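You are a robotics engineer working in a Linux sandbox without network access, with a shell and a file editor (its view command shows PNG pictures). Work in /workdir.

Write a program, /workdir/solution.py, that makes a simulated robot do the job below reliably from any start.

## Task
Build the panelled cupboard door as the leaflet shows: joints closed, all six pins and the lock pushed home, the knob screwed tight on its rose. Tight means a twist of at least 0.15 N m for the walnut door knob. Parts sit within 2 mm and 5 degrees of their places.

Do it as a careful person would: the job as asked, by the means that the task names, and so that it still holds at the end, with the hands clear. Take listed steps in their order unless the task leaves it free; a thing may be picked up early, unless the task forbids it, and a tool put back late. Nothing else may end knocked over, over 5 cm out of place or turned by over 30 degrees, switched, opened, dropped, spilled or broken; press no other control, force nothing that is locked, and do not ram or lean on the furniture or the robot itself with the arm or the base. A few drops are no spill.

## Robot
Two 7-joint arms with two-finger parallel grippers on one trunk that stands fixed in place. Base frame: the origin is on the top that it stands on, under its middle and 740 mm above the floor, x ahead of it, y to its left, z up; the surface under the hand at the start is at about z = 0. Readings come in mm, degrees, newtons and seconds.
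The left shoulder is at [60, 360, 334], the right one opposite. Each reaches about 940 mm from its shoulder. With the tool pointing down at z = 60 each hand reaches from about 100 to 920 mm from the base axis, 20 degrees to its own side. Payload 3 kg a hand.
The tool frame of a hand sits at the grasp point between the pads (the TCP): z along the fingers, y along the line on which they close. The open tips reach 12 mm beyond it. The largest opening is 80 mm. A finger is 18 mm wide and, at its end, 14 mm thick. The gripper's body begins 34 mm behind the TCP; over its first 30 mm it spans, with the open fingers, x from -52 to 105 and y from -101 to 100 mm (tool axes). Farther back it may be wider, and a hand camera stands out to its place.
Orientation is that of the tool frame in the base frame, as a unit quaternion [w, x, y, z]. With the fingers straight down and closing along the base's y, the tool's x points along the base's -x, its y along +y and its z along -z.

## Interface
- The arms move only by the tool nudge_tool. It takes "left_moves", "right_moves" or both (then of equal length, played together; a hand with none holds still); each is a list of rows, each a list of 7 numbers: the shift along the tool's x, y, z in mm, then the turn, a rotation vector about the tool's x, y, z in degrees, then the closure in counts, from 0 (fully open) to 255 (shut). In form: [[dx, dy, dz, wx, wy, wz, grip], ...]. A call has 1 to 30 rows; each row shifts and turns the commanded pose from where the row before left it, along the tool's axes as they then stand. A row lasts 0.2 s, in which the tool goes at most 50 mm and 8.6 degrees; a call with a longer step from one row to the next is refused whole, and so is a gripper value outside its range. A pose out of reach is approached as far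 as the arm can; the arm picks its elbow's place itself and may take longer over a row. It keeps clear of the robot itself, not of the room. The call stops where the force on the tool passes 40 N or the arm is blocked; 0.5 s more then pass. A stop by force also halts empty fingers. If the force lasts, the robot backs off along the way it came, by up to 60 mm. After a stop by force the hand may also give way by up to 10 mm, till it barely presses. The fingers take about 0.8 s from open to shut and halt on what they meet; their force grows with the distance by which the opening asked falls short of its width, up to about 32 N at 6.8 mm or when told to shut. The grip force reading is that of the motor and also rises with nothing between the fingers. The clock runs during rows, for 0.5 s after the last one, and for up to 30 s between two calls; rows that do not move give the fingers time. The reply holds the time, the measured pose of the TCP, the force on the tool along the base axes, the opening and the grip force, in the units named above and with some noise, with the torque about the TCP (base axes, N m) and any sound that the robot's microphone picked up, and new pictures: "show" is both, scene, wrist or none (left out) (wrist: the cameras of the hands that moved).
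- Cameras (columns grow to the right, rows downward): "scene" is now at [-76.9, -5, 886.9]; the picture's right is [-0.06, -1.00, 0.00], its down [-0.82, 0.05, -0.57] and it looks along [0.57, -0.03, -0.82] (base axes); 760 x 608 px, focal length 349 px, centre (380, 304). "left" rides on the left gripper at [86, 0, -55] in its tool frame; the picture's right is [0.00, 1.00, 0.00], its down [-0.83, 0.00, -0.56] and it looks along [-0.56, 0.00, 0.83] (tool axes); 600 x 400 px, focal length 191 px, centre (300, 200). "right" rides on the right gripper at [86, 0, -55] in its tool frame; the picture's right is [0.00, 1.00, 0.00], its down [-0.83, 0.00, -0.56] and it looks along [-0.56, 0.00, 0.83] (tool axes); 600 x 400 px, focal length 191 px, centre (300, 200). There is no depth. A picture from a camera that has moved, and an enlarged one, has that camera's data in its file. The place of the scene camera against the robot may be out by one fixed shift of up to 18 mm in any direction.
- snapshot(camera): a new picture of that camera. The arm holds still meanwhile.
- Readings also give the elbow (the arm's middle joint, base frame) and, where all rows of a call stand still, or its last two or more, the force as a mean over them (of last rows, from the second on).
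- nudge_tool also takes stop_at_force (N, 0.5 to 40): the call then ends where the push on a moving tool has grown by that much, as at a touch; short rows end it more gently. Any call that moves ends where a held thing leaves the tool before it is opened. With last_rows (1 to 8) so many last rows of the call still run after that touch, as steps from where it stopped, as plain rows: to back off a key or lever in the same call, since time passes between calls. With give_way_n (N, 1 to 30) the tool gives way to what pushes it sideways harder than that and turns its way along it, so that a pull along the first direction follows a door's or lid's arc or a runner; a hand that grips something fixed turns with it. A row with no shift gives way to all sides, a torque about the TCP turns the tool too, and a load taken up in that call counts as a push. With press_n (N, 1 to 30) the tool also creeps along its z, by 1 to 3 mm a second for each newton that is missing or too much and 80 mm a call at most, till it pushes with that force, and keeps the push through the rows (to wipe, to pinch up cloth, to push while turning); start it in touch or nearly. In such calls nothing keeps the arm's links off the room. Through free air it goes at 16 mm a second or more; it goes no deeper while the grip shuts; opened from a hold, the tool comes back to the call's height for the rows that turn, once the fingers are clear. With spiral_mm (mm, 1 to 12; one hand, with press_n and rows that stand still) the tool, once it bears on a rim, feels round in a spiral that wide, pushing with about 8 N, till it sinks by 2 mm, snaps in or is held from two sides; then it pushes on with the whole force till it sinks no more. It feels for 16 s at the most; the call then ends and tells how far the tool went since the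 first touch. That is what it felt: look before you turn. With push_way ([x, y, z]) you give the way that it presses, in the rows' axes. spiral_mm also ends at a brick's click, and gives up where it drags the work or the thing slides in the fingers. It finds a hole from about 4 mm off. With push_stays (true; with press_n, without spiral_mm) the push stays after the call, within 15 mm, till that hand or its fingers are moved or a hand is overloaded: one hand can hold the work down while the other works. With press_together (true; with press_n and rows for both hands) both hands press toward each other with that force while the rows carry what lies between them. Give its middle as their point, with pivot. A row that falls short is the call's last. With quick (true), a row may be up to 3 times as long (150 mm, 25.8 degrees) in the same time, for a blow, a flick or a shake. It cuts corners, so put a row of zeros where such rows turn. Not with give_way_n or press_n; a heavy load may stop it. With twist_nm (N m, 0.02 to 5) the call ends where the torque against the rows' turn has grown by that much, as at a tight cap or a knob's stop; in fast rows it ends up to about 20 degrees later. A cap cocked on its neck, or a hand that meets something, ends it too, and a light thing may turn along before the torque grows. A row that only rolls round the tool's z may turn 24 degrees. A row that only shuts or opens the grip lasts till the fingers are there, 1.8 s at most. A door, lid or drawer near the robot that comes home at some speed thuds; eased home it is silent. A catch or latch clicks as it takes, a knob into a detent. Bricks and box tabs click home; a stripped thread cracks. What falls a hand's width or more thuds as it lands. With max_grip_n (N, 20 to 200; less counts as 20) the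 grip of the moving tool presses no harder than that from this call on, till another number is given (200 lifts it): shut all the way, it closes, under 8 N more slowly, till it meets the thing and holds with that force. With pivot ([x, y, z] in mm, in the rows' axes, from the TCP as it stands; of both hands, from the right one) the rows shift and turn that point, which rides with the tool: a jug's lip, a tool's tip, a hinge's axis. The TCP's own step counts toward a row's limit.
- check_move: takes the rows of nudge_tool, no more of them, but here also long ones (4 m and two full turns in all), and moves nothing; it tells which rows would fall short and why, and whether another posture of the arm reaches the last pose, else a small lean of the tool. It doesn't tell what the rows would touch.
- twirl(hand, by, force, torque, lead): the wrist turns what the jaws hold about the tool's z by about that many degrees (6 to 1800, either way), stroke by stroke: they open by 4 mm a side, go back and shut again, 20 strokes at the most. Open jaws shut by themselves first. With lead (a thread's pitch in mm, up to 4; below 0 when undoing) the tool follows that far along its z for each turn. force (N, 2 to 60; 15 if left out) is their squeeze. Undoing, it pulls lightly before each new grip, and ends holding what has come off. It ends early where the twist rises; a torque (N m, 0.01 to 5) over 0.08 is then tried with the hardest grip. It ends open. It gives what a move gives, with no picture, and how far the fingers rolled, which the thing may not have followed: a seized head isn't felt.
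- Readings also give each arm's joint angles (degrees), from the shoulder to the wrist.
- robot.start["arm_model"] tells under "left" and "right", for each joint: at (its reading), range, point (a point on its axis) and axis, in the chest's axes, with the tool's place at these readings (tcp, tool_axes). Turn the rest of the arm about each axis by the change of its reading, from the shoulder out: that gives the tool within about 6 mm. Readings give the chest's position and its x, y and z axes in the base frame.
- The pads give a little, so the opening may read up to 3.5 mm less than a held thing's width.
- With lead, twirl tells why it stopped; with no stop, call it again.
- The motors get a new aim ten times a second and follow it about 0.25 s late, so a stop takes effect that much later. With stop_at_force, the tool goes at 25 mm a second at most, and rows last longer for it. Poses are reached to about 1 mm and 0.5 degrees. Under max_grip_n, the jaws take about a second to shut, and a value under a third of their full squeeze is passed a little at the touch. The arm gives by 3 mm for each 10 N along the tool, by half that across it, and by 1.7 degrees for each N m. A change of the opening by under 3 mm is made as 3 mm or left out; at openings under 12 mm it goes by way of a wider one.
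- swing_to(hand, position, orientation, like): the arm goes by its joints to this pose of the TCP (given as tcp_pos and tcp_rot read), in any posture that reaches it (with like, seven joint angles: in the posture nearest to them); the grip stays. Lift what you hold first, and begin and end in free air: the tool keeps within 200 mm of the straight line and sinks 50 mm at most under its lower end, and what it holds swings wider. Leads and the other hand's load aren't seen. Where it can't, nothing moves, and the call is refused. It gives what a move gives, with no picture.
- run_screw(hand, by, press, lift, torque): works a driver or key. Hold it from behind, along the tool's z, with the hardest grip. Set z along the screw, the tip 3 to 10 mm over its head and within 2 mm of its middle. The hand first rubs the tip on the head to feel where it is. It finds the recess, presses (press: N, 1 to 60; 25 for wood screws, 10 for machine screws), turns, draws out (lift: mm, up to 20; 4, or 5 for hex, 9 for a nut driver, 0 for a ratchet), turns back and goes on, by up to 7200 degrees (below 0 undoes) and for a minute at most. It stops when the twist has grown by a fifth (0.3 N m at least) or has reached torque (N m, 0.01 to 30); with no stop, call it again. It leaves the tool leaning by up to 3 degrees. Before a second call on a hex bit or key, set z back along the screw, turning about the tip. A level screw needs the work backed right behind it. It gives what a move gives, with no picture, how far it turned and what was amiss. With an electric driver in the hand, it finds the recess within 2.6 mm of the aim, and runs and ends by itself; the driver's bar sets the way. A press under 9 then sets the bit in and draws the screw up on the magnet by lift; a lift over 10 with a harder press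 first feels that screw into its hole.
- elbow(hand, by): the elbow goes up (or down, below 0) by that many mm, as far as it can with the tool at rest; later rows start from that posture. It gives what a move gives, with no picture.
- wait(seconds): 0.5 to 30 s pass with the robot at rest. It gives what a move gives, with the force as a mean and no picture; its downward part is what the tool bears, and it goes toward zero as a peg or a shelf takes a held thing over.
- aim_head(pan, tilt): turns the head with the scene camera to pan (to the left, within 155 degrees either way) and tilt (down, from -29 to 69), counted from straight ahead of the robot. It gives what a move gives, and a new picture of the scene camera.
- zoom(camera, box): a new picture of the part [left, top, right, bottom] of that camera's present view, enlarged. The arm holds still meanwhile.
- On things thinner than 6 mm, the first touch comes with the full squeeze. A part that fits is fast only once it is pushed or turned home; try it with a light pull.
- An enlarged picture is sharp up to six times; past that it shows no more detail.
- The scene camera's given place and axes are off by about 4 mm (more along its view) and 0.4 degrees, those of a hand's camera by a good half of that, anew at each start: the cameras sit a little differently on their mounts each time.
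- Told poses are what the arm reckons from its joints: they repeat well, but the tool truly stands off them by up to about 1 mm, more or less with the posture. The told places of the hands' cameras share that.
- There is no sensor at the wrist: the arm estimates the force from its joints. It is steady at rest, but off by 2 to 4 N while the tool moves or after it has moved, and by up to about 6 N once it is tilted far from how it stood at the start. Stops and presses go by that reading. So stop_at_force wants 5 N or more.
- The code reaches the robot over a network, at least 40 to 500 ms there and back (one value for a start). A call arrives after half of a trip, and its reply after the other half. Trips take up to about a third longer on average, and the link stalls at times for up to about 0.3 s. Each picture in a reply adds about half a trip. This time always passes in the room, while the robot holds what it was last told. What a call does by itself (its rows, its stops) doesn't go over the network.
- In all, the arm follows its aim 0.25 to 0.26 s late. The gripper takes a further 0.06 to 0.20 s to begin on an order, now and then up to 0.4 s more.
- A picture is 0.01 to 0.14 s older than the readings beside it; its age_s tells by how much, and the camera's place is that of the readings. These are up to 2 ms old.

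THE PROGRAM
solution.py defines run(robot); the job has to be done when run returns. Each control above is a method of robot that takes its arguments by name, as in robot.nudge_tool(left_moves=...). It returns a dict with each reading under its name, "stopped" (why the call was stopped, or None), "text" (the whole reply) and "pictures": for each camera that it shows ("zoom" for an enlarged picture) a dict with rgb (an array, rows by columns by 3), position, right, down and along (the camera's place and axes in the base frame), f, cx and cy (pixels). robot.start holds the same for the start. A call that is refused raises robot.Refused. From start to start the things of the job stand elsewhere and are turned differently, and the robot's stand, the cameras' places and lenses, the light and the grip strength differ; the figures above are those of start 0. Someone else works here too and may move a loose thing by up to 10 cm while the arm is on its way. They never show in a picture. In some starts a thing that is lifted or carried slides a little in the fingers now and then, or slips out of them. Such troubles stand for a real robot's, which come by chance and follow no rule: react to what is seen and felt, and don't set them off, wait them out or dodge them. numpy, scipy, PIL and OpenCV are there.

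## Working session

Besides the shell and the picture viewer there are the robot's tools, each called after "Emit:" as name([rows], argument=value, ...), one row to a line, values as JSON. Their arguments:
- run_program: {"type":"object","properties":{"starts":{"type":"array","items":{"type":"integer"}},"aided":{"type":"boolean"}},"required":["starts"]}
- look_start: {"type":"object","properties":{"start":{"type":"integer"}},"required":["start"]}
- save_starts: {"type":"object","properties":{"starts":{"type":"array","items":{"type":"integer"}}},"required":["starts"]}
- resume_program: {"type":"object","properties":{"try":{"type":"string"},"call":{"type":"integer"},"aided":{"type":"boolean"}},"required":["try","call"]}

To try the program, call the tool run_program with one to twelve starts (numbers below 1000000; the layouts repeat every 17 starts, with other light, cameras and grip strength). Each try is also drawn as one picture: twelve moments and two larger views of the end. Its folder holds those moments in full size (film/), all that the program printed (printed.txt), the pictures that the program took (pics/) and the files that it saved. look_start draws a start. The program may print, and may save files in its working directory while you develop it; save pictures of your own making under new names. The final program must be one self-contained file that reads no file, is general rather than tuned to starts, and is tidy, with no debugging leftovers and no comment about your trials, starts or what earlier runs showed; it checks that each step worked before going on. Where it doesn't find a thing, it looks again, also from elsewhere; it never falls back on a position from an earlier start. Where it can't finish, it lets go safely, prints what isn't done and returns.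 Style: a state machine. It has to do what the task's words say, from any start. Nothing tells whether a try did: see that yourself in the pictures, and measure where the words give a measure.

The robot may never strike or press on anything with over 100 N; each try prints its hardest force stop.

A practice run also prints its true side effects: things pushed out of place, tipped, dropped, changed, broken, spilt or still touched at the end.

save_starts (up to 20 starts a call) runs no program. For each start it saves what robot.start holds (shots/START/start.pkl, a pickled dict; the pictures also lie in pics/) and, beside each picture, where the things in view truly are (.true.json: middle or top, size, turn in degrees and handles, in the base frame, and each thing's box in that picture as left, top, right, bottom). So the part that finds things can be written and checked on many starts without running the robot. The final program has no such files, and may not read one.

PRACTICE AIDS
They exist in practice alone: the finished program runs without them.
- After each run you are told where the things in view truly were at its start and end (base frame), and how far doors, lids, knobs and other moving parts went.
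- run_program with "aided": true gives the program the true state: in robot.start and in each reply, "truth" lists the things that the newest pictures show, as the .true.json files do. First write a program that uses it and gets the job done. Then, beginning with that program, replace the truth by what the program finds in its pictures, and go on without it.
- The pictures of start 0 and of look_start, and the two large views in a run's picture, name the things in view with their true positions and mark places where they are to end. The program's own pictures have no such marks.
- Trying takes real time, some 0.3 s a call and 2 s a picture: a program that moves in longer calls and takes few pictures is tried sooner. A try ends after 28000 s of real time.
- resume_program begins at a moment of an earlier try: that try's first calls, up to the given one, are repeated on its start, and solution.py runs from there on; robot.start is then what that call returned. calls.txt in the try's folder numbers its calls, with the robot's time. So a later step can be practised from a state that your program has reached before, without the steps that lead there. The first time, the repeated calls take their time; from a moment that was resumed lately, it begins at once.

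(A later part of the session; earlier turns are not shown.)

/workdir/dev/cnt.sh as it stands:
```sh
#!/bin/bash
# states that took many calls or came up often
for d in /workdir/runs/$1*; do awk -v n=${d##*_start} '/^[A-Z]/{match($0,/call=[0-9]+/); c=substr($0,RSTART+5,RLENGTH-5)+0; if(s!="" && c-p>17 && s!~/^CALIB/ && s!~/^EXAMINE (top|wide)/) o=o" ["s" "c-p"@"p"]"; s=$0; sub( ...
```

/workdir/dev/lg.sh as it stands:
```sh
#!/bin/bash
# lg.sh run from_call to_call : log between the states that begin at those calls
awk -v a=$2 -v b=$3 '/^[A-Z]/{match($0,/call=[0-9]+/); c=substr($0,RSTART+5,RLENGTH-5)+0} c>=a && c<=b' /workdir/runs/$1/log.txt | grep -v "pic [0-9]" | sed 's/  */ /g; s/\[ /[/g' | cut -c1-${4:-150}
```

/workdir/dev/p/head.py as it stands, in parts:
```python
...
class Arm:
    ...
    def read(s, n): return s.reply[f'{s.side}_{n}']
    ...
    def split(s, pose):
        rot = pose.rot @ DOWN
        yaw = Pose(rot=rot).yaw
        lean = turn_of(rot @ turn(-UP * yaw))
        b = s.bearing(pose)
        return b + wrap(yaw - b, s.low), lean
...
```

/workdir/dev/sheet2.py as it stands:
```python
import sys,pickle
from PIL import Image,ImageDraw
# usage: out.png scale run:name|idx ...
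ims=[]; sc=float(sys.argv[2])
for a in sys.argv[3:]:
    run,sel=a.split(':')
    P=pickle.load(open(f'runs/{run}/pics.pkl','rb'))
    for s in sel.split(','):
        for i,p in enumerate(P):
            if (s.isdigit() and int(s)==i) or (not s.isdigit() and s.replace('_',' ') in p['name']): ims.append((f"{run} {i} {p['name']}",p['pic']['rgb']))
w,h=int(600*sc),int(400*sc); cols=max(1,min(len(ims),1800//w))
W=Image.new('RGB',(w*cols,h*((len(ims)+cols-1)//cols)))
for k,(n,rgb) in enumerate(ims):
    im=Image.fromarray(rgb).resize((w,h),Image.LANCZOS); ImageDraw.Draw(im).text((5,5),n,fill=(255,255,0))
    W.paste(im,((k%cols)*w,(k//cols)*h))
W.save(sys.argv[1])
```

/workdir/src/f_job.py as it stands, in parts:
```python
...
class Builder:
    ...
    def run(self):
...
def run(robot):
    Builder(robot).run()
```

Emit:
run_program(starts=[236,237,238,239,240,241,242,243,244,245,246,247], aided=true)

```text
start 236: the program ran to its end; ended at 1235 s after 687 calls; force stops 0; side effects: none; picture: runs/042_start236/film.png
truly, at the start (base frame, mm): top door rail middle [480.0, -417.0, 19.0], turned -87.0 degrees; narrow door rail middle [480.0, -340.0, 19.0], turned 88.0 degrees; wide door rail middle [422.0, -548.0, 19.0], turned 4.0 degrees; raised walnut panel middle [509.0, 40.0, 19.0], turned -172.0 degrees; raised walnut panel middle [458.0, 150.0, 19.0], turned 86.0 degrees; closing stile middle [598.0, -506.0, 25.0], turned -95.0 degrees; red joint pin middle [562.0, 25.0, 29.0], turned 90.0 degrees; red joint pin middle [562.0, 67.0, 29.0], turned 90.0 degrees; red joint pin middle [562.0, 109.0, 29.0], turned 90.0 degrees; red joint pin middle [604.0, 25.0, 29.0], turned 90.0 degrees; red joint pin middle [604.0, 67.0, 29.0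], turned 90.0 degrees; red joint pin middle [604.0, 109.0, 29.0], turned 90.0 degrees; brass lock barrel middle [666.0, -143.0, 23.0], turned 156.0 degrees; brass knob rose middle [672.0, 45.0, 21.0], turned 90.0 degrees; walnut door knob middle [607.0, 171.0, 24.0], turned 103.0 degrees; hanging stile middle [439.0, -155.0, 19.0], turned 90.0 degrees
truly, at the end (base frame, mm): top door rail middle [501.0, -243.0, 19.0], turned 90.0 degrees; narrow door rail middle [501.0, -159.0, 19.0], turned 90.0 degrees; wide door rail middle [501.0, -71.0, 19.0], turned 90.0 degrees; raised walnut panel middle [501.0, -120.0, 19.0], turned 90.0 degrees; raised walnut panel middle [501.0, -200.0, 19.0], turned 90.0 degrees; closing stile middle [563.0, -154.0, 25.0], turned 90.0 degrees; red joint pin middle [445.0, -160.0, 29.0], turned 101.0 degrees; red joint pin middle [445.0, -244.0, 29.0], turned 56.0 degrees; red joint pin middle [445.0, -71.0, 29.0], turned 79.0 degrees; red joint pin middle [556.0, -70.0, 29.0], turned 79.0 degrees; red joint pin middle [556.0, -244.0, 29.0], turned 56.0 degrees; red joint pin middle [556.0, -159.0, 29.0], turned 57.0 degrees; brass lock barrel middle [566.0, -114.0, 25.0], turned 90.0 degrees; brass knob rose middle [565.0, -201.0, 31.0], turned 61.0 degrees; walnut door knob middle [565.0, -201.0, 48.0], turned -69.0 degrees; hanging stile middle [439.0, -155.0, 19.0], turned 90.0 degrees
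The door is built.
real 1254 cpu 106

start 237: the program ran to its end; ended at 1303 s after 698 calls; force stops 0; side effects: none; picture: runs/042_start237/film.png
truly, at the start (base frame, mm): top door rail middle [430.0, -267.0, 19.0], turned -87.0 degrees; narrow door rail middle [395.0, -191.0, 19.0], turned 90.0 degrees; wide door rail middle [375.0, -394.0, 19.0], turned -64.0 degrees; raised walnut panel middle [408.0, 195.0, 19.0], turned 93.0 degrees; raised walnut panel middle [438.0, 304.0, 19.0], turned -43.0 degrees; closing stile middle [594.0, -236.0, 25.0], turned 128.0 degrees; red joint pin middle [512.0, 175.0, 29.0], turned 90.0 degrees; red joint pin middle [512.0, 217.0, 29.0], turned 90.0 degrees; red joint pin middle [512.0, 259.0, 29.0], turned 90.0 degrees; red joint pin middle [554.0, 175.0, 29.0], turned 90.0 degrees; red joint pin middle [554.0, 217.0, 29.0], turned 90.0 degrees; red joint pin middle [554.0, 259.0, 29.0], turned 90.0 degrees; brass lock barrel middle [524.0, 365.0, 23.0], turned 169.0 degrees; brass knob rose middle [622.0, 195.0, 21.0], turned 90.0 degrees; walnut door knob middle [613.0, 93.0, 24.0], turned 155.0 degrees; cupboard door kit board middle [500.0, -5.0, 12.0], turned 90.0 degrees
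truly, at the end (base frame, mm): top door rail middle [451.0, -94.0, 19.0], turned 90.0 degrees; narrow door rail middle [451.0, -10.0, 19.0], turned 90.0 degrees; wide door rail middle [451.0, 79.0, 19.0], turned 90.0 degrees; raised walnut panel middle [450.0, -49.0, 19.0], turned 90.0 degrees; raised walnut panel middle [451.0, 31.0, 19.0], turned -89.0 degrees; closing stile middle [513.0, -5.0, 25.0], turned 90.0 degrees; red joint pin middle [395.0, -10.0, 29.0], turned 91.0 degrees; red joint pin middle [395.0, -94.0, 29.0], turned 90.0 degrees; red joint pin middle [507.0, -94.0, 29.0], turned 56.0 degrees; red joint pin middle [507.0, 79.0, 29.0], turned 101.0 degrees; red joint pin middle [395.0, 79.0, 29.0], turned 79.0 degrees; red joint pin middle [507.0, -10.0, 29.0], turned 100.0 degrees; brass lock barrel middle [516.0, 35.0, 25.0], turned 90.0 degrees; brass knob rose middle [515.0, -51.0, 31.0], turned 91.0 degrees; walnut door knob middle [515.0, -52.0, 48.0], turned 77.0 degrees
The door is built.
real 1315 cpu 127

start 238: the program ran to its end; ended at 1030 s after 667 calls; force stops 0; side effects: none; picture: runs/042_start238/film.png
truly, at the start (base frame, mm): top door rail middle [480.0, -217.0, 19.0], turned -87.0 degrees; narrow door rail middle [480.0, -140.0, 19.0], turned 88.0 degrees; wide door rail middle [425.0, -343.0, 19.0], turned -169.0 degrees; raised walnut panel middle [423.0, 252.0, 19.0], turned -67.0 degrees; raised walnut panel middle [509.0, 362.0, 19.0], turned 82.0 degrees; closing stile middle [662.0, -324.0, 25.0], turned 62.0 degrees; red joint pin middle [562.0, 225.0, 29.0], turned 90.0 degrees; red joint pin middle [562.0, 267.0, 29.0], turned 90.0 degrees; red joint pin middle [562.0,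 309.0, 29.0], turned 90.0 degrees; red joint pin middle [604.0, 225.0, 29.0], turned 90.0 degrees; red joint pin middle [604.0, 267.0, 29.0], turned 90.0 degrees; red joint pin middle [604.0, 309.0, 29.0], turned 90.0 degrees; brass lock barrel middle [729.0, 204.0, 14.0], turned -127.0 degrees; brass knob rose middle [672.0, 245.0, 21.0], turned 90.0 degrees; walnut door knob middle [669.0, 426.0, 24.0], turned 119.0 degrees; cupboard door kit board middle [550.0, 45.0, 12.0], turned 90.0 degrees
truly, at the end (base frame, mm): top door rail middle [501.0, -44.0, 19.0], turned 90.0 degrees; narrow door rail middle [501.0, 40.0, 19.0], turned 90.0 degrees; wide door rail middle [501.0, 129.0, 19.0], turned 90.0 degrees; raised walnut panel middle [500.0, 81.0, 19.0], turned -90.0 degrees; raised walnut panel middle [501.0, 1.0, 19.0], turned 90.0 degrees; closing stile middle [563.0, 45.0, 25.0], turned 90.0 degrees; red joint pin middle [445.0, -43.0, 29.0], turned 79.0 degrees; red joint pin middle [556.0, 129.0, 29.0], turned 57.0 degrees; red joint pin middle [445.0, 40.0, 29.0], turned 57.0 degrees; red joint pin middle [445.0, 130.0, 29.0], turned 56.0 degrees; red joint pin middle [556.0, 40.0, 29.0], turned 56.0 degrees; red joint pin middle [556.0, -44.0, 29.0], turned 56.0 degrees; brass lock barrel middle [565.0, 85.0, 25.0], turned -90.0 degrees; brass knob rose middle [565.0, -2.0, 31.0], turned 92.0 degrees; walnut door knob middle [565.0, -2.0, 48.0], turned 62.0 degrees
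The door is built.
real 1143 cpu 107

start 239: the program ran to its end; ended at 1110 s after 703 calls; force stops 0; side effects: none; picture: runs/042_start239/film.png
truly, at the start (base frame, mm): top door rail middle [480.0, -217.0, 19.0], turned -87.0 degrees; narrow door rail middle [480.0, -140.0, 19.0], turned 88.0 degrees; wide door rail middle [479.0, -373.0, 19.0], turned -62.0 degrees; raised walnut panel middle [417.0, 249.0, 19.0], turned 111.0 degrees; raised walnut panel middle [458.0, 350.0, 19.0], turned 86.0 degrees; closing stile middle [629.0, 31.0, 25.0], turned -87.0 degrees; red joint pin middle [562.0, 225.0, 29.0], turned 90.0 degrees; red joint pin middle [562.0, 267.0, 29.0], turned 90.0 degrees; red joint pin middle [562.0, 309.0, 29.0], turned 90.0 degrees; red joint pin middle [604.0, 225.0, 29.0], turned 90.0 degrees; red joint pin middle [604.0, 267.0, 29.0], turned 90.0 degrees; red joint pin middle [604.0, 309.0, 29.0], turned 90.0 degrees; brass lock barrel middle [716.0, 175.0, 23.0], turned -89.0 degrees; brass knob rose middle [672.0, 245.0, 21.0], turned 90.0 degrees; walnut door knob middle [640.0, 444.0, 24.0], turned 173.0 degrees; cupboard door kit board middle [550.0, 45.0, 12.0], turned 90.0 degrees
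truly, at the end (base frame, mm): top door rail middle [501.0, -44.0, 19.0], turned 90.0 degrees; narrow door rail middle [501.0, 40.0, 19.0], turned 90.0 degrees; wide door rail middle [501.0, 129.0, 19.0], turned 90.0 degrees; raised walnut panel middle [500.0, 0.0, 19.0], turned 91.0 degrees; raised walnut panel middle [500.0, 80.0, 19.0], turned 90.0 degrees; closing stile middle [563.0, 45.0, 25.0], turned 90.0 degrees; red joint pin middle [445.0, -44.0, 29.0], turned 88.0 degrees; red joint pin middle [445.0, 129.0, 29.0], turned 56.0 degrees; red joint pin middle [445.0, 40.0, 29.0], turned 59.0 degrees; red joint pin middle [557.0, -45.0, 29.0], turned 56.0 degrees; red joint pin middle [557.0, 129.0, 29.0], turned 56.0 degrees; red joint pin middle [557.0, 39.0, 29.0], turned 57.0 degrees; brass lock barrel middle [566.0, 84.0, 25.0], turned -90.0 degrees; brass knob rose middle [565.0, -3.0, 31.0], turned 91.0 degrees; walnut door knob middle [565.0, -2.0, 48.0], turned 117.0 degrees
The door is built.
real 1197 cpu 110

start 240: the program ran to its end; ended at 1195 s after 771 calls; force stops 0; side effects: none; picture: runs/042_start240/film.png
truly, at the start (base frame, mm): top door rail middle [430.0, -267.0, 19.0], turned -87.0 degrees; narrow door rail middle [430.0, -190.0, 19.0], turned 88.0 degrees; wide door rail middle [351.0, -399.0, 19.0], turned 31.0 degrees; raised walnut panel middle [431.0, 198.0, 19.0], turned 64.0 degrees; raised walnut panel middle [365.0, 308.0, 19.0], turned -80.0 degrees; closing stile middle [578.0, -346.0, 25.0], turned 106.0 degrees; red joint pin middle [512.0, 175.0, 29.0], turned 90.0 degrees; red joint pin middle [512.0, 217.0, 29.0], turned 90.0 degrees; red joint pin middle [512.0, 259.0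, 29.0], turned 90.0 degrees; red joint pin middle [554.0, 175.0, 29.0], turned 90.0 degrees; red joint pin middle [554.0, 217.0, 29.0], turned 90.0 degrees; red joint pin middle [554.0, 259.0, 29.0], turned 90.0 degrees; brass lock barrel middle [566.0, 312.0, 23.0], turned 3.0 degrees; brass knob rose middle [622.0, 195.0, 21.0], turned 90.0 degrees; walnut door knob middle [509.0, 413.0, 24.0], turned -90.0 degrees; cupboard door kit board middle [500.0, -5.0, 12.0], turned 90.0 degrees
truly, at the end (base frame, mm): top door rail middle [451.0, -93.0, 19.0], turned 90.0 degrees; narrow door rail middle [451.0, -9.0, 19.0], turned 90.0 degrees; wide door rail middle [451.0, 80.0, 19.0], turned 90.0 degrees; raised walnut panel middle [451.0, 30.0, 19.0], turned 91.0 degrees; raised walnut panel middle [450.0, -49.0, 19.0], turned -89.0 degrees; closing stile middle [513.0, -4.0, 25.0], turned 90.0 degrees; red joint pin middle [395.0, 79.0, 29.0], turned 98.0 degrees; red joint pin middle [506.0, -9.0, 29.0], turned 57.0 degrees; red joint pin middle [395.0, -94.0, 29.0], turned 91.0 degrees; red joint pin middle [395.0, -10.0, 29.0], turned 89.0 degrees; red joint pin middle [506.0, 80.0, 29.0], turned 56.0 degrees; red joint pin middle [506.0, -93.0, 29.0], turned 79.0 degrees; brass lock barrel middle [515.0, 36.0, 25.0], turned -90.0 degrees; brass knob rose middle [515.0, -51.0, 31.0], turned 90.0 degrees; walnut door knob middle [515.0, -51.0, 48.0], turned -155.0 degrees
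The door is built.
CARRY upper panel: the held thing left the tool; the  @210 
CARRY closing stile: the held thing left the tool; the  @343 
real 1302 cpu 130

start 241: the program ran to its end; ended at 1346 s after 692 calls; force stops 0; side effects: none; picture: runs/042_start241/film.png
truly, at the start (base frame, mm): top door rail middle [480.0, -317.0, 19.0], turned -87.0 degrees; narrow door rail middle [480.0, -240.0, 19.0], turned 88.0 degrees; wide door rail middle [556.0, -452.0, 19.0], turned -74.0 degrees; raised walnut panel middle [458.0, 145.0, 19.0], turned 93.0 degrees; raised walnut panel middle [458.0, 250.0, 19.0], turned 86.0 degrees; closing stile middle [640.0, -268.0, 25.0], turned -77.0 degrees; red joint pin middle [562.0, 125.0, 29.0], turned 90.0 degrees; red joint pin middle [562.0, 167.0, 29.0], turned 90.0 degrees; red joint pin middle [562.0, 209.0, 29.0], turned 90.0 degrees; red joint pin middle [604.0, 125.0, 29.0], turned 90.0 degrees; red joint pin middle [604.0, 167.0, 29.0], turned 90.0 degrees; red joint pin middle [604.0, 209.0, 29.0], turned 90.0 degrees; brass lock barrel middle [667.0, 322.0, 23.0], turned 173.0 degrees; brass knob rose middle [672.0, 145.0, 21.0], turned 90.0 degrees; walnut door knob middle [692.0, 86.0, 24.0], turned 111.0 degrees; cupboard door kit board middle [550.0, -55.0, 12.0], turned 90.0 degrees
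truly, at the end (base frame, mm): top door rail middle [499.0, -144.0, 19.0], turned 90.0 degrees; narrow door rail middle [499.0, -60.0, 19.0], turned 90.0 degrees; wide door rail middle [500.0, 29.0, 19.0], turned 90.0 degrees; raised walnut panel middle [499.0, -20.0, 19.0], turned 91.0 degrees; raised walnut panel middle [498.0, -100.0, 19.0], turned 90.0 degrees; closing stile middle [561.0, -55.0, 25.0], turned 90.0 degrees; red joint pin middle [444.0, 29.0, 29.0], turned 79.0 degrees; red joint pin middle [555.0, -144.0, 29.0], turned 57.0 degrees; red joint pin middle [443.0, -144.0, 29.0], turned 58.0 degrees; red joint pin middle [555.0, 29.0, 29.0], turned 101.0 degrees; red joint pin middle [443.0, -60.0, 29.0], turned 91.0 degrees; red joint pin middle [555.0, -60.0, 29.0], turned 94.0 degrees; brass lock barrel middle [564.0, -15.0, 25.0], turned 91.0 degrees; brass knob rose middle [563.0, -102.0, 31.0], turned 91.0 degrees; walnut door knob middle [563.0, -102.0, 48.0], turned 85.0 degrees
The door is built.
real 1306 cpu 112

start 242: the program ran to its end; ended at 2903 s after 1922 calls; force stops 0; side effects: none; picture: runs/042_start242/film.png
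truly, at the start (base frame, mm): top door rail middle [423.0, -322.0, 19.0], turned 164.0 degrees; narrow door rail middle [480.0, -190.0, 19.0], turned 88.0 degrees; wide door rail middle [550.0, -411.0, 19.0], turned -175.0 degrees; raised walnut panel middle [426.0, 188.0, 19.0], turned -92.0 degrees; raised walnut panel middle [409.0, 313.0, 19.0], turned 107.0 degrees; closing stile middle [628.0, -59.0, 25.0], turned 97.0 degrees; red joint pin middle [562.0, 175.0, 29.0], turned 90.0 degrees; red joint pin middle [562.0, 217.0, 29.0], turned 90.0 degrees; red joint pin middle [562.0, 259.0, 29.0], turned 90.0 degrees; red joint pin middle [604.0, 175.0, 29.0], turned 90.0 degrees; red joint pin middle [604.0, 217.0, 29.0], turned 90.0 degrees; red joint pin middle [604.0, 259.0, 29.0], turned 90.0 degrees; brass lock barrel middle [625.0, 413.0, 23.0], turned -45.0 degrees; brass knob rose middle [672.0, 195.0, 21.0], turned 90.0 degrees; walnut door knob middle [610.0, 127.0, 24.0], turned 168.0 degrees; cupboard door kit board middle [550.0, -5.0, 12.0], turned 90.0 degrees
truly, at the end (base frame, mm): top door rail middle [501.0, -96.0, 19.0], turned 88.0 degrees; narrow door rail middle [504.0, -12.0, 19.0], turned 88.0 degrees; wide door rail middle [506.0, 77.0, 19.0], turned 88.0 degrees; raised walnut panel middle [502.0, -51.0, 19.0], turned -91.0 degrees; raised walnut panel middle [503.0, 28.0, 19.0], turned 89.0 degrees; closing stile middle [566.0, -9.0, 25.0], turned 89.0 degrees; red joint pin middle [449.0, 79.0, 29.0], turned 55.0 degrees; red joint pin middle [447.0, -10.0, 29.0], turned 55.0 degrees; red joint pin middle [445.0, -94.0, 29.0], turned 88.0 degrees; red joint pin middle [560.0, -14.0, 29.0], turned 56.0 degrees; red joint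 pin middle [557.0, -98.0, 29.0], turned 54.0 degrees; red joint pin middle [562.0, 75.0, 29.0], turned 55.0 degrees; brass lock barrel middle [570.0, 31.0, 25.0], turned -87.0 degrees; brass knob rose middle [567.0, -56.0, 31.0], turned 91.0 degrees; walnut door knob middle [567.0, -56.0, 48.0], turned 113.0 degrees
Not done: knob, squaring up (last trouble: a part is not where it was seen).
GUIDE top rail: the jaws did not close on the top  @133 
INSPECT top rail: the top rail is not at its place @148 
INSPECT knob: the knob is not at its place @832 
LOOK_AROUND knob: the knob is nowhere to be seen @845 x12
EXAMINE knob: a part is not where it was seen @957 
MAKE_ROOM knob: a part is not where it was seen @1098 x3
real 2817 cpu 563

start 243: the program ran to its end; ended at 1210 s after 771 calls; force stops 0; side effects: none; picture: runs/042_start243/film.png
truly, at the start (base frame, mm): top door rail middle [480.0, -217.0, 19.0], turned -87.0 degrees; narrow door rail middle [461.0, -151.0, 19.0], turned -87.0 degrees; wide door rail middle [510.0, -371.0, 19.0], turned 124.0 degrees; raised walnut panel middle [458.0, 245.0, 19.0], turned 93.0 degrees; raised walnut panel middle [441.0, 361.0, 19.0], turned -8.0 degrees; closing stile middle [632.0, -286.0, 25.0], turned -97.0 degrees; red joint pin middle [562.0, 225.0, 29.0], turned 90.0 degrees; red joint pin middle [562.0, 267.0, 29.0], turned 90.0 degrees; red joint pin middle [562.0, 309.0, 29.0], turned 90.0 degrees; red joint pin middle [604.0, 225.0, 29.0], turned 90.0 degrees; red joint pin middle [604.0, 267.0, 29.0], turned 90.0 degrees; red joint pin middle [604.0, 309.0, 29.0], turned 90.0 degrees; brass lock barrel middle [730.0, 150.0, 14.0], turned 83.0 degrees; brass knob rose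 middle [672.0, 245.0, 21.0], turned 90.0 degrees; walnut door knob middle [699.0, 1.0, 24.0], turned -87.0 degrees; cupboard door kit board middle [550.0, 45.0, 12.0], turned 90.0 degrees
truly, at the end (base frame, mm): top door rail middle [500.0, -43.0, 19.0], turned 90.0 degrees; narrow door rail middle [500.0, 41.0, 19.0], turned -90.0 degrees; wide door rail middle [500.0, 130.0, 19.0], turned 90.0 degrees; raised walnut panel middle [500.0, 81.0, 19.0], turned 91.0 degrees; raised walnut panel middle [500.0, 1.0, 19.0], turned -89.0 degrees; closing stile middle [562.0, 45.0, 25.0], turned 90.0 degrees; red joint pin middle [444.0, 129.0, 29.0], turned 56.0 degrees; red joint pin middle [556.0, -44.0, 29.0], turned 56.0 degrees; red joint pin middle [444.0, -44.0, 29.0], turned 56.0 degrees; red joint pin middle [444.0, 40.0, 29.0], turned 56.0 degrees; red joint pin middle [556.0, 40.0, 29.0], turned 57.0 degrees; red joint pin middle [556.0, 129.0, 29.0], turned 101.0 degrees; brass lock barrel middle [565.0, 85.0, 25.0], turned 90.0 degrees; brass knob rose middle [564.0, -1.0, 31.0], turned 90.0 degrees; walnut door knob middle [564.0, -2.0, 48.0], turned -111.0 degrees
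The door is built.
SET_DOWN wide rail: the held thing left the tool; the  @149 
CARRY closing stile: the held thing left the tool; the  @336 
CARRY pin 1: the held thing left the tool; the  @424 
real 1311 cpu 138

start 244: the program ran to its end; ended at 1098 s after 744 calls; force stops 0; side effects: none; picture: runs/042_start244/film.png
truly, at the start (base frame, mm): top door rail middle [480.0, -217.0, 19.0], turned -87.0 degrees; narrow door rail middle [480.0, -140.0, 19.0], turned 88.0 degrees; wide door rail middle [450.0, -311.0, 19.0], turned -97.0 degrees; raised walnut panel middle [457.0, 225.0, 19.0], turned 0.0 degrees; raised walnut panel middle [431.0, 351.0, 19.0], turned -37.0 degrees; closing stile middle [618.0, -142.0, 25.0], turned 79.0 degrees; red joint pin middle [562.0, 225.0, 29.0], turned 90.0 degrees; red joint pin middle [562.0, 267.0, 29.0], turned 90.0 degrees; red joint pin middle [562.0, 309.0, 29.0], turned 90.0 degrees; red joint pin middle [604.0, 225.0, 29.0], turned 90.0 degrees; red joint pin middle [604.0, 267.0, 29.0], turned 90.0 degrees; red joint pin middle [604.0, 309.0, 29.0], turned 90.0 degrees; brass lock barrel middle [639.0, 76.0, 23.0], turned 80.0 degrees; brass knob rose middle [672.0, 245.0, 21.0], turned 90.0 degrees; walnut door knob middle [668.0, 170.0, 24.0], turned 147.0 degrees; cupboard door kit board middle [550.0, 45.0, 12.0], turned 90.0 degrees
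truly, at the end (base frame, mm): top door rail middle [501.0, -44.0, 19.0], turned 90.0 degrees; narrow door rail middle [501.0, 40.0, 19.0], turned 90.0 degrees; wide door rail middle [501.0, 129.0, 19.0], turned 90.0 degrees; raised walnut panel middle [500.0, 1.0, 19.0], turned 90.0 degrees; raised walnut panel middle [501.0, 80.0, 19.0], turned -91.0 degrees; closing stile middle [563.0, 46.0, 25.0], turned 90.0 degrees; red joint pin middle [556.0, -43.0, 29.0], turned 56.0 degrees; red joint pin middle [445.0, 40.0, 29.0], turned 59.0 degrees; red joint pin middle [445.0, -44.0, 29.0], turned 74.0 degrees; red joint pin middle [556.0, 41.0, 29.0], turned 57.0 degrees; red joint pin middle [445.0, 129.0, 29.0], turned 56.0 degrees; red joint pin middle [557.0, 130.0, 29.0], turned 57.0 degrees; brass lock barrel middle [565.0, 86.0, 25.0], turned 90.0 degrees; brass knob rose middle [564.0, -1.0, 31.0], turned 90.0 degrees; walnut door knob middle [565.0, -1.0, 48.0], turned 88.0 degrees
The door is built.
real 1232 cpu 128

start 245: the program ran to its end; ended at 1080 s after 695 calls; force stops 0; side effects: none; picture: runs/042_start245/film.png
truly, at the start (base frame, mm): top door rail middle [591.0, -360.0, 19.0], turned 94.0 degrees; narrow door rail middle [455.0, -247.0, 19.0], turned -174.0 degrees; wide door rail middle [447.0, -450.0, 19.0], turned 68.0 degrees; raised walnut panel middle [476.0, 152.0, 19.0], turned 106.0 degrees; raised walnut panel middle [458.0, 250.0, 19.0], turned 86.0 degrees; closing stile middle [660.0, -213.0, 25.0], turned 131.0 degrees; red joint pin middle [562.0, 125.0, 29.0], turned 90.0 degrees; red joint pin middle [562.0, 167.0, 29.0], turned 90.0 degrees; red joint pin middle [562.0, 209.0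, 29.0], turned 90.0 degrees; red joint pin middle [604.0, 125.0, 29.0], turned 90.0 degrees; red joint pin middle [604.0, 167.0, 29.0], turned 90.0 degrees; red joint pin middle [604.0, 209.0, 29.0], turned 90.0 degrees; brass lock barrel middle [516.0, 327.0, 23.0], turned 145.0 degrees; brass knob rose middle [672.0, 145.0, 21.0], turned 90.0 degrees; walnut door knob middle [567.0, 270.0, 24.0], turned 29.0 degrees; cupboard door kit board middle [550.0, -55.0, 12.0], turned 90.0 degrees
truly, at the end (base frame, mm): top door rail middle [501.0, -143.0, 19.0], turned 90.0 degrees; narrow door rail middle [501.0, -59.0, 19.0], turned -90.0 degrees; wide door rail middle [501.0, 30.0, 19.0], turned 90.0 degrees; raised walnut panel middle [501.0, -99.0, 19.0], turned 91.0 degrees; raised walnut panel middle [500.0, -19.0, 19.0], turned 91.0 degrees; closing stile middle [563.0, -54.0, 25.0], turned 90.0 degrees; red joint pin middle [445.0, -60.0, 29.0], turned 96.0 degrees; red joint pin middle [556.0, 30.0, 29.0], turned 56.0 degrees; red joint pin middle [445.0, -144.0, 29.0], turned 56.0 degrees; red joint pin middle [445.0, 29.0, 29.0], turned 87.0 degrees; red joint pin middle [556.0, -59.0, 29.0], turned 57.0 degrees; red joint pin middle [556.0, -143.0, 29.0], turned 56.0 degrees; brass lock barrel middle [566.0, -14.0, 25.0], turned 91.0 degrees; brass knob rose middle [564.0, -101.0, 31.0], turned 91.0 degrees; walnut door knob middle [565.0, -101.0, 48.0], turned -25.0 degrees
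The door is built.
real 1176 cpu 113

start 246: the program ran to its end; ended at 1215 s after 694 calls; force stops 0; side effects: none; picture: runs/042_start246/film.png
truly, at the start (base frame, mm): top door rail middle [480.0, -217.0, 19.0], turned -87.0 degrees; narrow door rail middle [480.0, -140.0, 19.0], turned 88.0 degrees; wide door rail middle [541.0, -322.0, 19.0], turned 79.0 degrees; raised walnut panel middle [458.0, 245.0, 19.0], turned 93.0 degrees; raised walnut panel middle [424.0, 363.0, 19.0], turned 71.0 degrees; closing stile middle [704.0, -228.0, 25.0], turned 86.0 degrees; red joint pin middle [562.0, 225.0, 29.0], turned 90.0 degrees; red joint pin middle [562.0, 267.0, 29.0], turned 90.0 degrees; red joint pin middle [562.0, 309.0, 29.0], turned 90.0 degrees; red joint pin middle [604.0, 225.0, 29.0], turned 90.0 degrees; red joint pin middle [604.0, 267.0, 29.0], turned 90.0 degrees; red joint pin middle [604.0, 309.0, 29.0], turned 90.0 degrees; brass lock barrel middle [635.0, 165.0, 23.0], turned -140.0 degrees; brass knob rose middle [672.0, 245.0, 21.0], turned 90.0 degrees; walnut door knob middle [682.0, 196.0, 24.0], turned 135.0 degrees; hanging stile middle [439.0, 45.0, 19.0], turned 90.0 degrees
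truly, at the end (base frame, mm): top door rail middle [501.0, -43.0, 19.0], turned 90.0 degrees; narrow door rail middle [501.0, 41.0, 19.0], turned 90.0 degrees; wide door rail middle [501.0, 130.0, 19.0], turned 90.0 degrees; raised walnut panel middle [501.0, 81.0, 19.0], turned 91.0 degrees; raised walnut panel middle [501.0, 1.0, 19.0], turned 90.0 degrees; closing stile middle [563.0, 45.0, 25.0], turned 90.0 degrees; red joint pin middle [557.0, 129.0, 29.0], turned 79.0 degrees; red joint pin middle [445.0, 129.0, 29.0], turned 56.0 degrees; red joint pin middle [445.0, -44.0, 29.0], turned 56.0 degrees; red joint pin middle [445.0, 40.0, 29.0], turned 57.0 degrees; red joint pin middle [557.0, 40.0, 29.0], turned 56.0 degrees; red joint pin middle [557.0, -44.0, 29.0], turned 56.0 degrees; brass lock barrel middle [566.0, 85.0, 25.0], turned -90.0 degrees; brass knob rose middle [565.0, -1.0, 31.0], turned 120.0 degrees; walnut door knob middle [565.0, -2.0, 48.0], turned 81.0 degrees
The door is built.
real 1260 cpu 98

start 247: the program ran to its end; ended at 1050 s after 761 calls; force stops 0; side effects: none; picture: runs/042_start247/film.png
truly, at the start (base frame, mm): top door rail middle [272.0, -146.0, 19.0], turned 41.0 degrees; narrow door rail middle [311.0, -85.0, 19.0], turned 43.0 degrees; wide door rail middle [177.0, -168.0, 19.0], turned -138.0 degrees; raised walnut panel middle [568.0, 203.0, 19.0], turned 48.0 degrees; raised walnut panel middle [642.0, 277.0, 19.0], turned 41.0 degrees; closing stile middle [397.0, -241.0, 25.0], turned 67.0 degrees; red joint pin middle [627.0, 116.0, 29.0], turned 45.0 degrees; red joint pin middle [657.0, 145.0, 29.0], turned 45.0 degrees; red joint pin middle [687.0, 175.0, 29.0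], turned 45.0 degrees; red joint pin middle [657.0, 86.0, 29.0], turned 45.0 degrees; red joint pin middle [687.0, 116.0, 29.0], turned 45.0 degrees; red joint pin middle [716.0, 145.0, 29.0], turned 45.0 degrees; brass lock barrel middle [613.0, 56.0, 23.0], turned -43.0 degrees; brass knob rose middle [719.0, 52.0, 21.0], turned 45.0 degrees; walnut door knob middle [747.0, 224.0, 24.0], turned -113.0 degrees; cupboard door kit board middle [491.0, -3.0, 12.0], turned 45.0 degrees
truly, at the end (base frame, mm): top door rail middle [393.0, -31.0, 19.0], turned 45.0 degrees; narrow door rail middle [453.0, 28.0, 19.0], turned 45.0 degrees; wide door rail middle [515.0, 91.0, 19.0], turned 45.0 degrees; raised walnut panel middle [424.0, -1.0, 19.0], turned 45.0 degrees; raised walnut panel middle [481.0, 56.0, 19.0], turned 44.0 degrees; closing stile middle [500.0, -12.0, 25.0], turned 45.0 degrees; red joint pin middle [476.0, 130.0, 29.0], turned 34.0 degrees; red joint pin middle [354.0, 8.0, 29.0], turned 11.0 degrees; red joint pin middle [433.0, -71.0, 29.0], turned 11.0 degrees; red joint pin middle [413.0, 67.0, 29.0], turned 43.0 degrees; red joint pin middle [555.0, 51.0, 29.0], turned 34.0 degrees; red joint pin middle [492.0, -12.0, 29.0], turned 11.0 degrees; brass lock barrel middle [530.0, 14.0, 25.0], turned -134.0 degrees; brass knob rose middle [469.0, -47.0, 31.0], turned 45.0 degrees; walnut door knob middle [468.0, -47.0, 48.0], turned -169.0 degrees; cupboard door leaflet middle [239.0, 173.0, 133.0], turned 41.0 degrees
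The door is built.
real 1265 cpu 129
```

```bash
cd /workdir; dev/cnt.sh 042 | cut -c1-200; dev/lg.sh 042_start242 815 836 190; grep -A4 "^INSPECT knob" runs/042_start242/log.txt | grep pic; n=$(grep -A4 "^INSPECT knob" runs/042_start242/log.txt | grep pic | awk '{print $2}'); python3 dev/sheet2.py tmp/s.png 1.2 042_start242:$n 042_start242:$((n-1))
```

```text
236:
237:
238:
239:
240:
241:
242: [LOOK_AROUND knob 51@845] [LOOK_AROUND knob 51@905] [LOOK_AROUND knob 57@975] [LOOK_AROUND knob 57@1041] [LOOK_AROUND knob 51@1121] [LOOK_AROUND knob 51@1181] [LOOK_AROUND knob 51@1241] [LOOK_ARO
243:
244:
245:
246:
247:
SET_DOWN knob t=1107 call=818
 #820 nudge l [127.4 -45.8 80.1] y-120 w26.7 g28 F[-1. 0.7 0.2] j3=17 e525 
 #821 nudge l [127.6 -46.6 69.3] y-120 w26.7 g28 F[-1. 1.5 2.5] j3=17 e519 
 #822 nudge l [128. -47.2 66.9] y-120 w26.7 g28 F[-0.6 1.2 2.8] j3=17 e516 TOUCH 
 #823 nudge l [127.8 -45.9 70. ] y-120 w26.7 g28 F[0. 0.5 0.7] j3=17 e519 
 #824 nudge l [127.8 -45.9 67.1] y-120 w26.7 g29 F[-0.3 0.9 2.6] j3=17 e517 TOUCH 
 #825 nudge l [127.9 -46.3 69.9] y-120 w26.7 g28 F[0.3 1.3 1.1] j3=17 e519 
 #826 nudge l [128.2 -45.2 67.2] y-120 w26.7 g28 F[0.3 1.1 2.1] j3=17 e518 TOUCH 
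 #827 nudge l [126.5 -45.9 70. ] y-120 w26.7 g28 F[0.6 1.7 1.5] j3=18 e520 
 #828 nudge l [126.3 -44.6 63.7] y-120 w26.7 g28 F[-0.3 1.7 3.1] j3=17 e517 TOUCH 
SCREW knob t=1122 call=828
 #829 twirl l [125.3 -44.1 61.1] y100 w41.8 g0 F[0.4 0.9 -0.6] j3=44 e479 fingers rolled: 1040.0 | strokes: 7
 #830 twirl l [125.4 -43.2 59.6] y99 w41.8 g0 F[-0.1 1.9 1.5] j3=44 e478 fingers rolled: 900.0 | strokes: 6
 #831 twirl l [125.5 -43.8 59.2] y-146 w41.8 g0 F[-0.6 -0.4 -0.5] j3=27 e506 the twist at the wrist rose to the torque asked for fingers rolled: 276.0 | strokes: 5 | stopped: the twist at th
 #832 nudge l [125.5 -43.8 59.2] y-146 w41.8 g0 F[-0.7 -0.4 -0.5] j3=27 e506 
INSPECT knob t=1293 call=832
 #835 nudge l [126.8 -47.1 100.1] y-180 w41.8 g0 F[-0.8 0.7 0.2] j3=36 e518 
 true [126.1 -43.8] z[33.0, 62.0] y24 t0
 SETBACK the knob is not at its place
 fit CLOSING 0.87/114[124.2 1.6 9.7 y0.0 t0]
 fit KNOB 0.41/17[127.0 -46.8 34.6 y-0.0 t0] 0.37/14[127.0 -46.8 34.4 y-0.0 t0]
 door moved [-0.2 2.0 -0.4 y-0.1 t0] now [441.9 -7.2 -0.5 y-1.4 t0]
RECOVER knob t=1296 call=836
 #838 nudge l [126.6 -48.8 110.3] y-180 w41.8 g0 F[0.2 1. 0.2] j3=36 e523 
      pic 154 left
```

View /workdir/tmp/s.png

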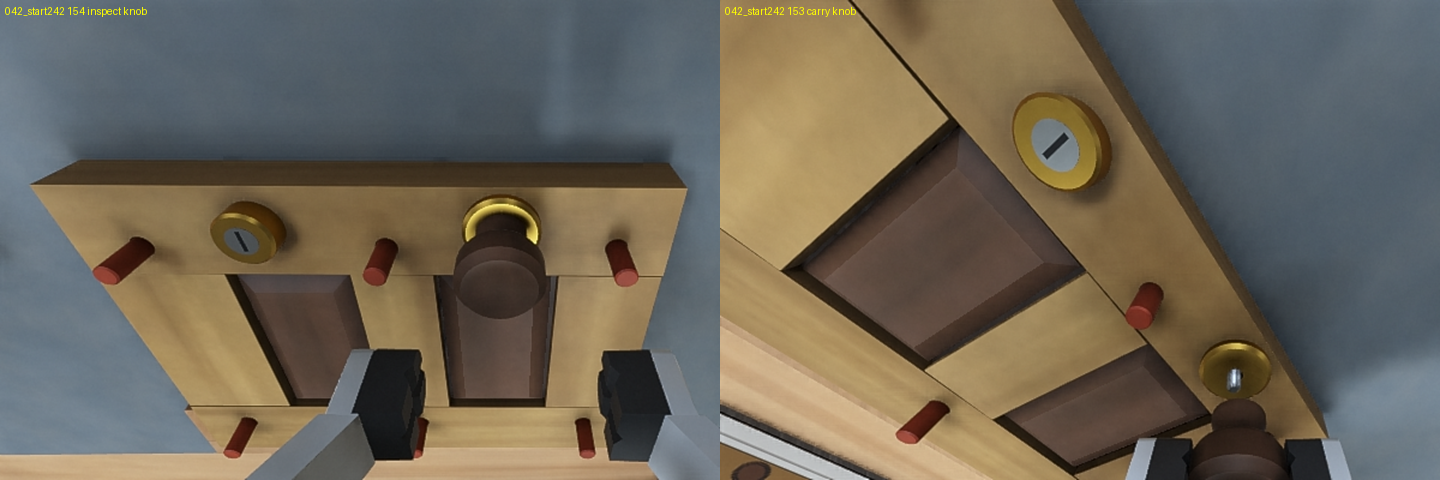

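```bash
cd /workdir && python3 - <<'E'
import glob,re,collections,numpy as np
S=collections.defaultdict(list)
for f in sorted(glob.glob('runs/0[34]*/log.txt')):
    if f<'runs/032': continue
    for blk in re.split(r'\n(?=[A-Z])',open(f).read()):
        if blk.startswith('INSPECT'):
            fits=re.findall(r'fit (\w+) ([\d.]+)/',blk); h=re.findall(r'\] y(-?\d+) w',blk)
            if len(fits)>=2 and h:
                n,s=fits[1]; S[n,'out' if abs(int(h[-1]))>90 else 'in'].append(float(s))
for k in sorted(S): print(k,len(S[k]),np.percentile(S[k],[0,5,25,50]).round(2))
E
```

```text
('CLOSING', 'in') 45 [0.46 0.86 0.87 0.99]
('CLOSING', 'out') 153 [0.67 0.87 0.99 0.99]
('KNOB', 'in') 6 [0.88 0.88 0.9  0.92]
('KNOB', 'out') 38 [0.41 0.73 0.81 0.86]
('LOCK', 'in') 58 [0.51 0.55 0.96 0.97]
('LOCK', 'out') 9 [0.81 0.81 0.82 0.88]
('NARROW_RAIL', 'in') 84 [0.98 1.   1.   1.  ]
('NARROW_RAIL', 'out') 12 [1. 1. 1. 1.]
('PANEL', 'in') 260 [0.75 0.81 0.89 0.95]
('PANEL', 'out') 23 [0.82 0.85 0.94 0.97]
('PIN', 'in') 267 [0.81 0.98 1.   1.  ]
('PIN', 'out') 5 [1. 1. 1. 1.]
('ROSE', 'in') 45 [0.58 0.85 0.88 0.89]
('TOP_RAIL', 'in') 23 [0.05 1.   1.   1.  ]
('TOP_RAIL', 'out') 74 [0. 1. 1. 1.]
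('WIDE_RAIL', 'in') 73 [0.06 1.   1.   1.  ]
('WIDE_RAIL', 'out') 30 [1. 1. 1. 1.]
```

```bash
cd /workdir && python3 - <<'E'
import glob,re,subprocess
L=[]
for f in sorted(glob.glob('runs/0[34]*/log.txt')):
    if f<'runs/032': continue
    for blk in re.split(r'\n(?=[A-Z])',open(f).read()):
        if blk.startswith('INSPECT'):
            fits=re.findall(r'fit (\w+) ([\d.]+)/',blk); p=re.findall(r'pic (\d+)',blk)
            if len(fits)>=2 and 0.2<float(fits[1][1])<0.72: print(f.split('/')[1],p,fits,blk.split('\n')[0],re.findall(r'    at .*',blk)); L.append(f.split('/')[1]+':'+p[0])
subprocess.run(['python3','dev/sheet2.py','tmp/s.png','0.8']+L[:9])
E
```

```text
032_start206 ['95'] [('HANGING', '0.90'), ('CLOSING', '0.67')] INSPECT closing stile t=901 call=719 ['    at [141.8 -2.3 9.1 y-4.7 t0] ']
037_start222 ['129'] [('CLOSING', '0.87'), ('KNOB', '0.71')] INSPECT knob t=1020 call=656 ['    at [127.0 -46.6 34.3 y0.0 t0] done']
037_start223 ['67'] [('HANGING', '0.90'), ('CLOSING', '0.46')] INSPECT closing stile t=460 call=365 []
041_start235 ['46'] [('HANGING', '0.95'), ('WIDE_RAIL', '0.31')] INSPECT wide rail t=306 call=195 []
042_start242 ['131'] [('CLOSING', '0.90'), ('ROSE', '0.58')] INSPECT rose t=930 call=657 ['    at [127.0 -46.7 29.9 y0.0 t0] done']
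042_start242 ['138'] [('CLOSING', '0.90'), ('LOCK', '0.55')] INSPECT lock t=979 call=694 ['    at [127.0 40.2 12.1 y-2.5 t0] ']
042_start242 ['139'] [('CLOSING', '0.91'), ('LOCK', '0.57')] INSPECT lock t=988 call=705 ['    at [127.0 40.2 12.1 y-13.5 t0] ']
042_start242 ['140'] [('CLOSING', '0.90'), ('LOCK', '0.56')] INSPECT lock t=998 call=716 ['    at [127.0 40.2 11.6 y13.1 t0] ']
042_start242 ['141'] [('CLOSING', '0.90'), ('LOCK', '0.51')] INSPECT lock t=1008 call=727 ['    at [127.0 40.3 11.7 y-47.6 t0] ']
042_start242 ['142'] [('CLOSING', '0.88'), ('LOCK', '0.55')] INSPECT lock t=1019 call=738 ['    at [127.0 40.3 11.8 y49.9 t0] ']
042_start242 ['143'] [('CLOSING', '0.91'), ('LOCK', '0.55')] INSPECT lock t=1031 call=749 ['    at [127.0 40.2 12.0 y-55.3 t0] ']
042_start242 ['144'] [('CLOSING', '0.88'), ('LOCK', '0.61')] INSPECT lock t=1043 call=760 ['    at [127.0 40.3 11.3 y57.3 t0] ']
042_start242 ['145'] [('CLOSING', '0.87'), ('LOCK', '0.56')] INSPECT lock t=1055 call=771 ['    at [127.0 40.2 11.8 y6.3 t0] ']
042_start242 ['146'] [('CLOSING', '0.89'), ('LOCK', '0.51')] INSPECT lock t=1066 call=782 ['    at [127.0 40.3 11.6 y-8.1 t0] ']
042_start242 ['147'] [('CLOSING', '0.90'), ('LOCK', '0.54')] INSPECT lock t=1077 call=793 ['    at [127.0 40.3 11.5 y-0.6 t0] done']
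042_start242 ['154'] [('CLOSING', '0.87'), ('KNOB', '0.41')] INSPECT knob t=1293 call=832 []
```

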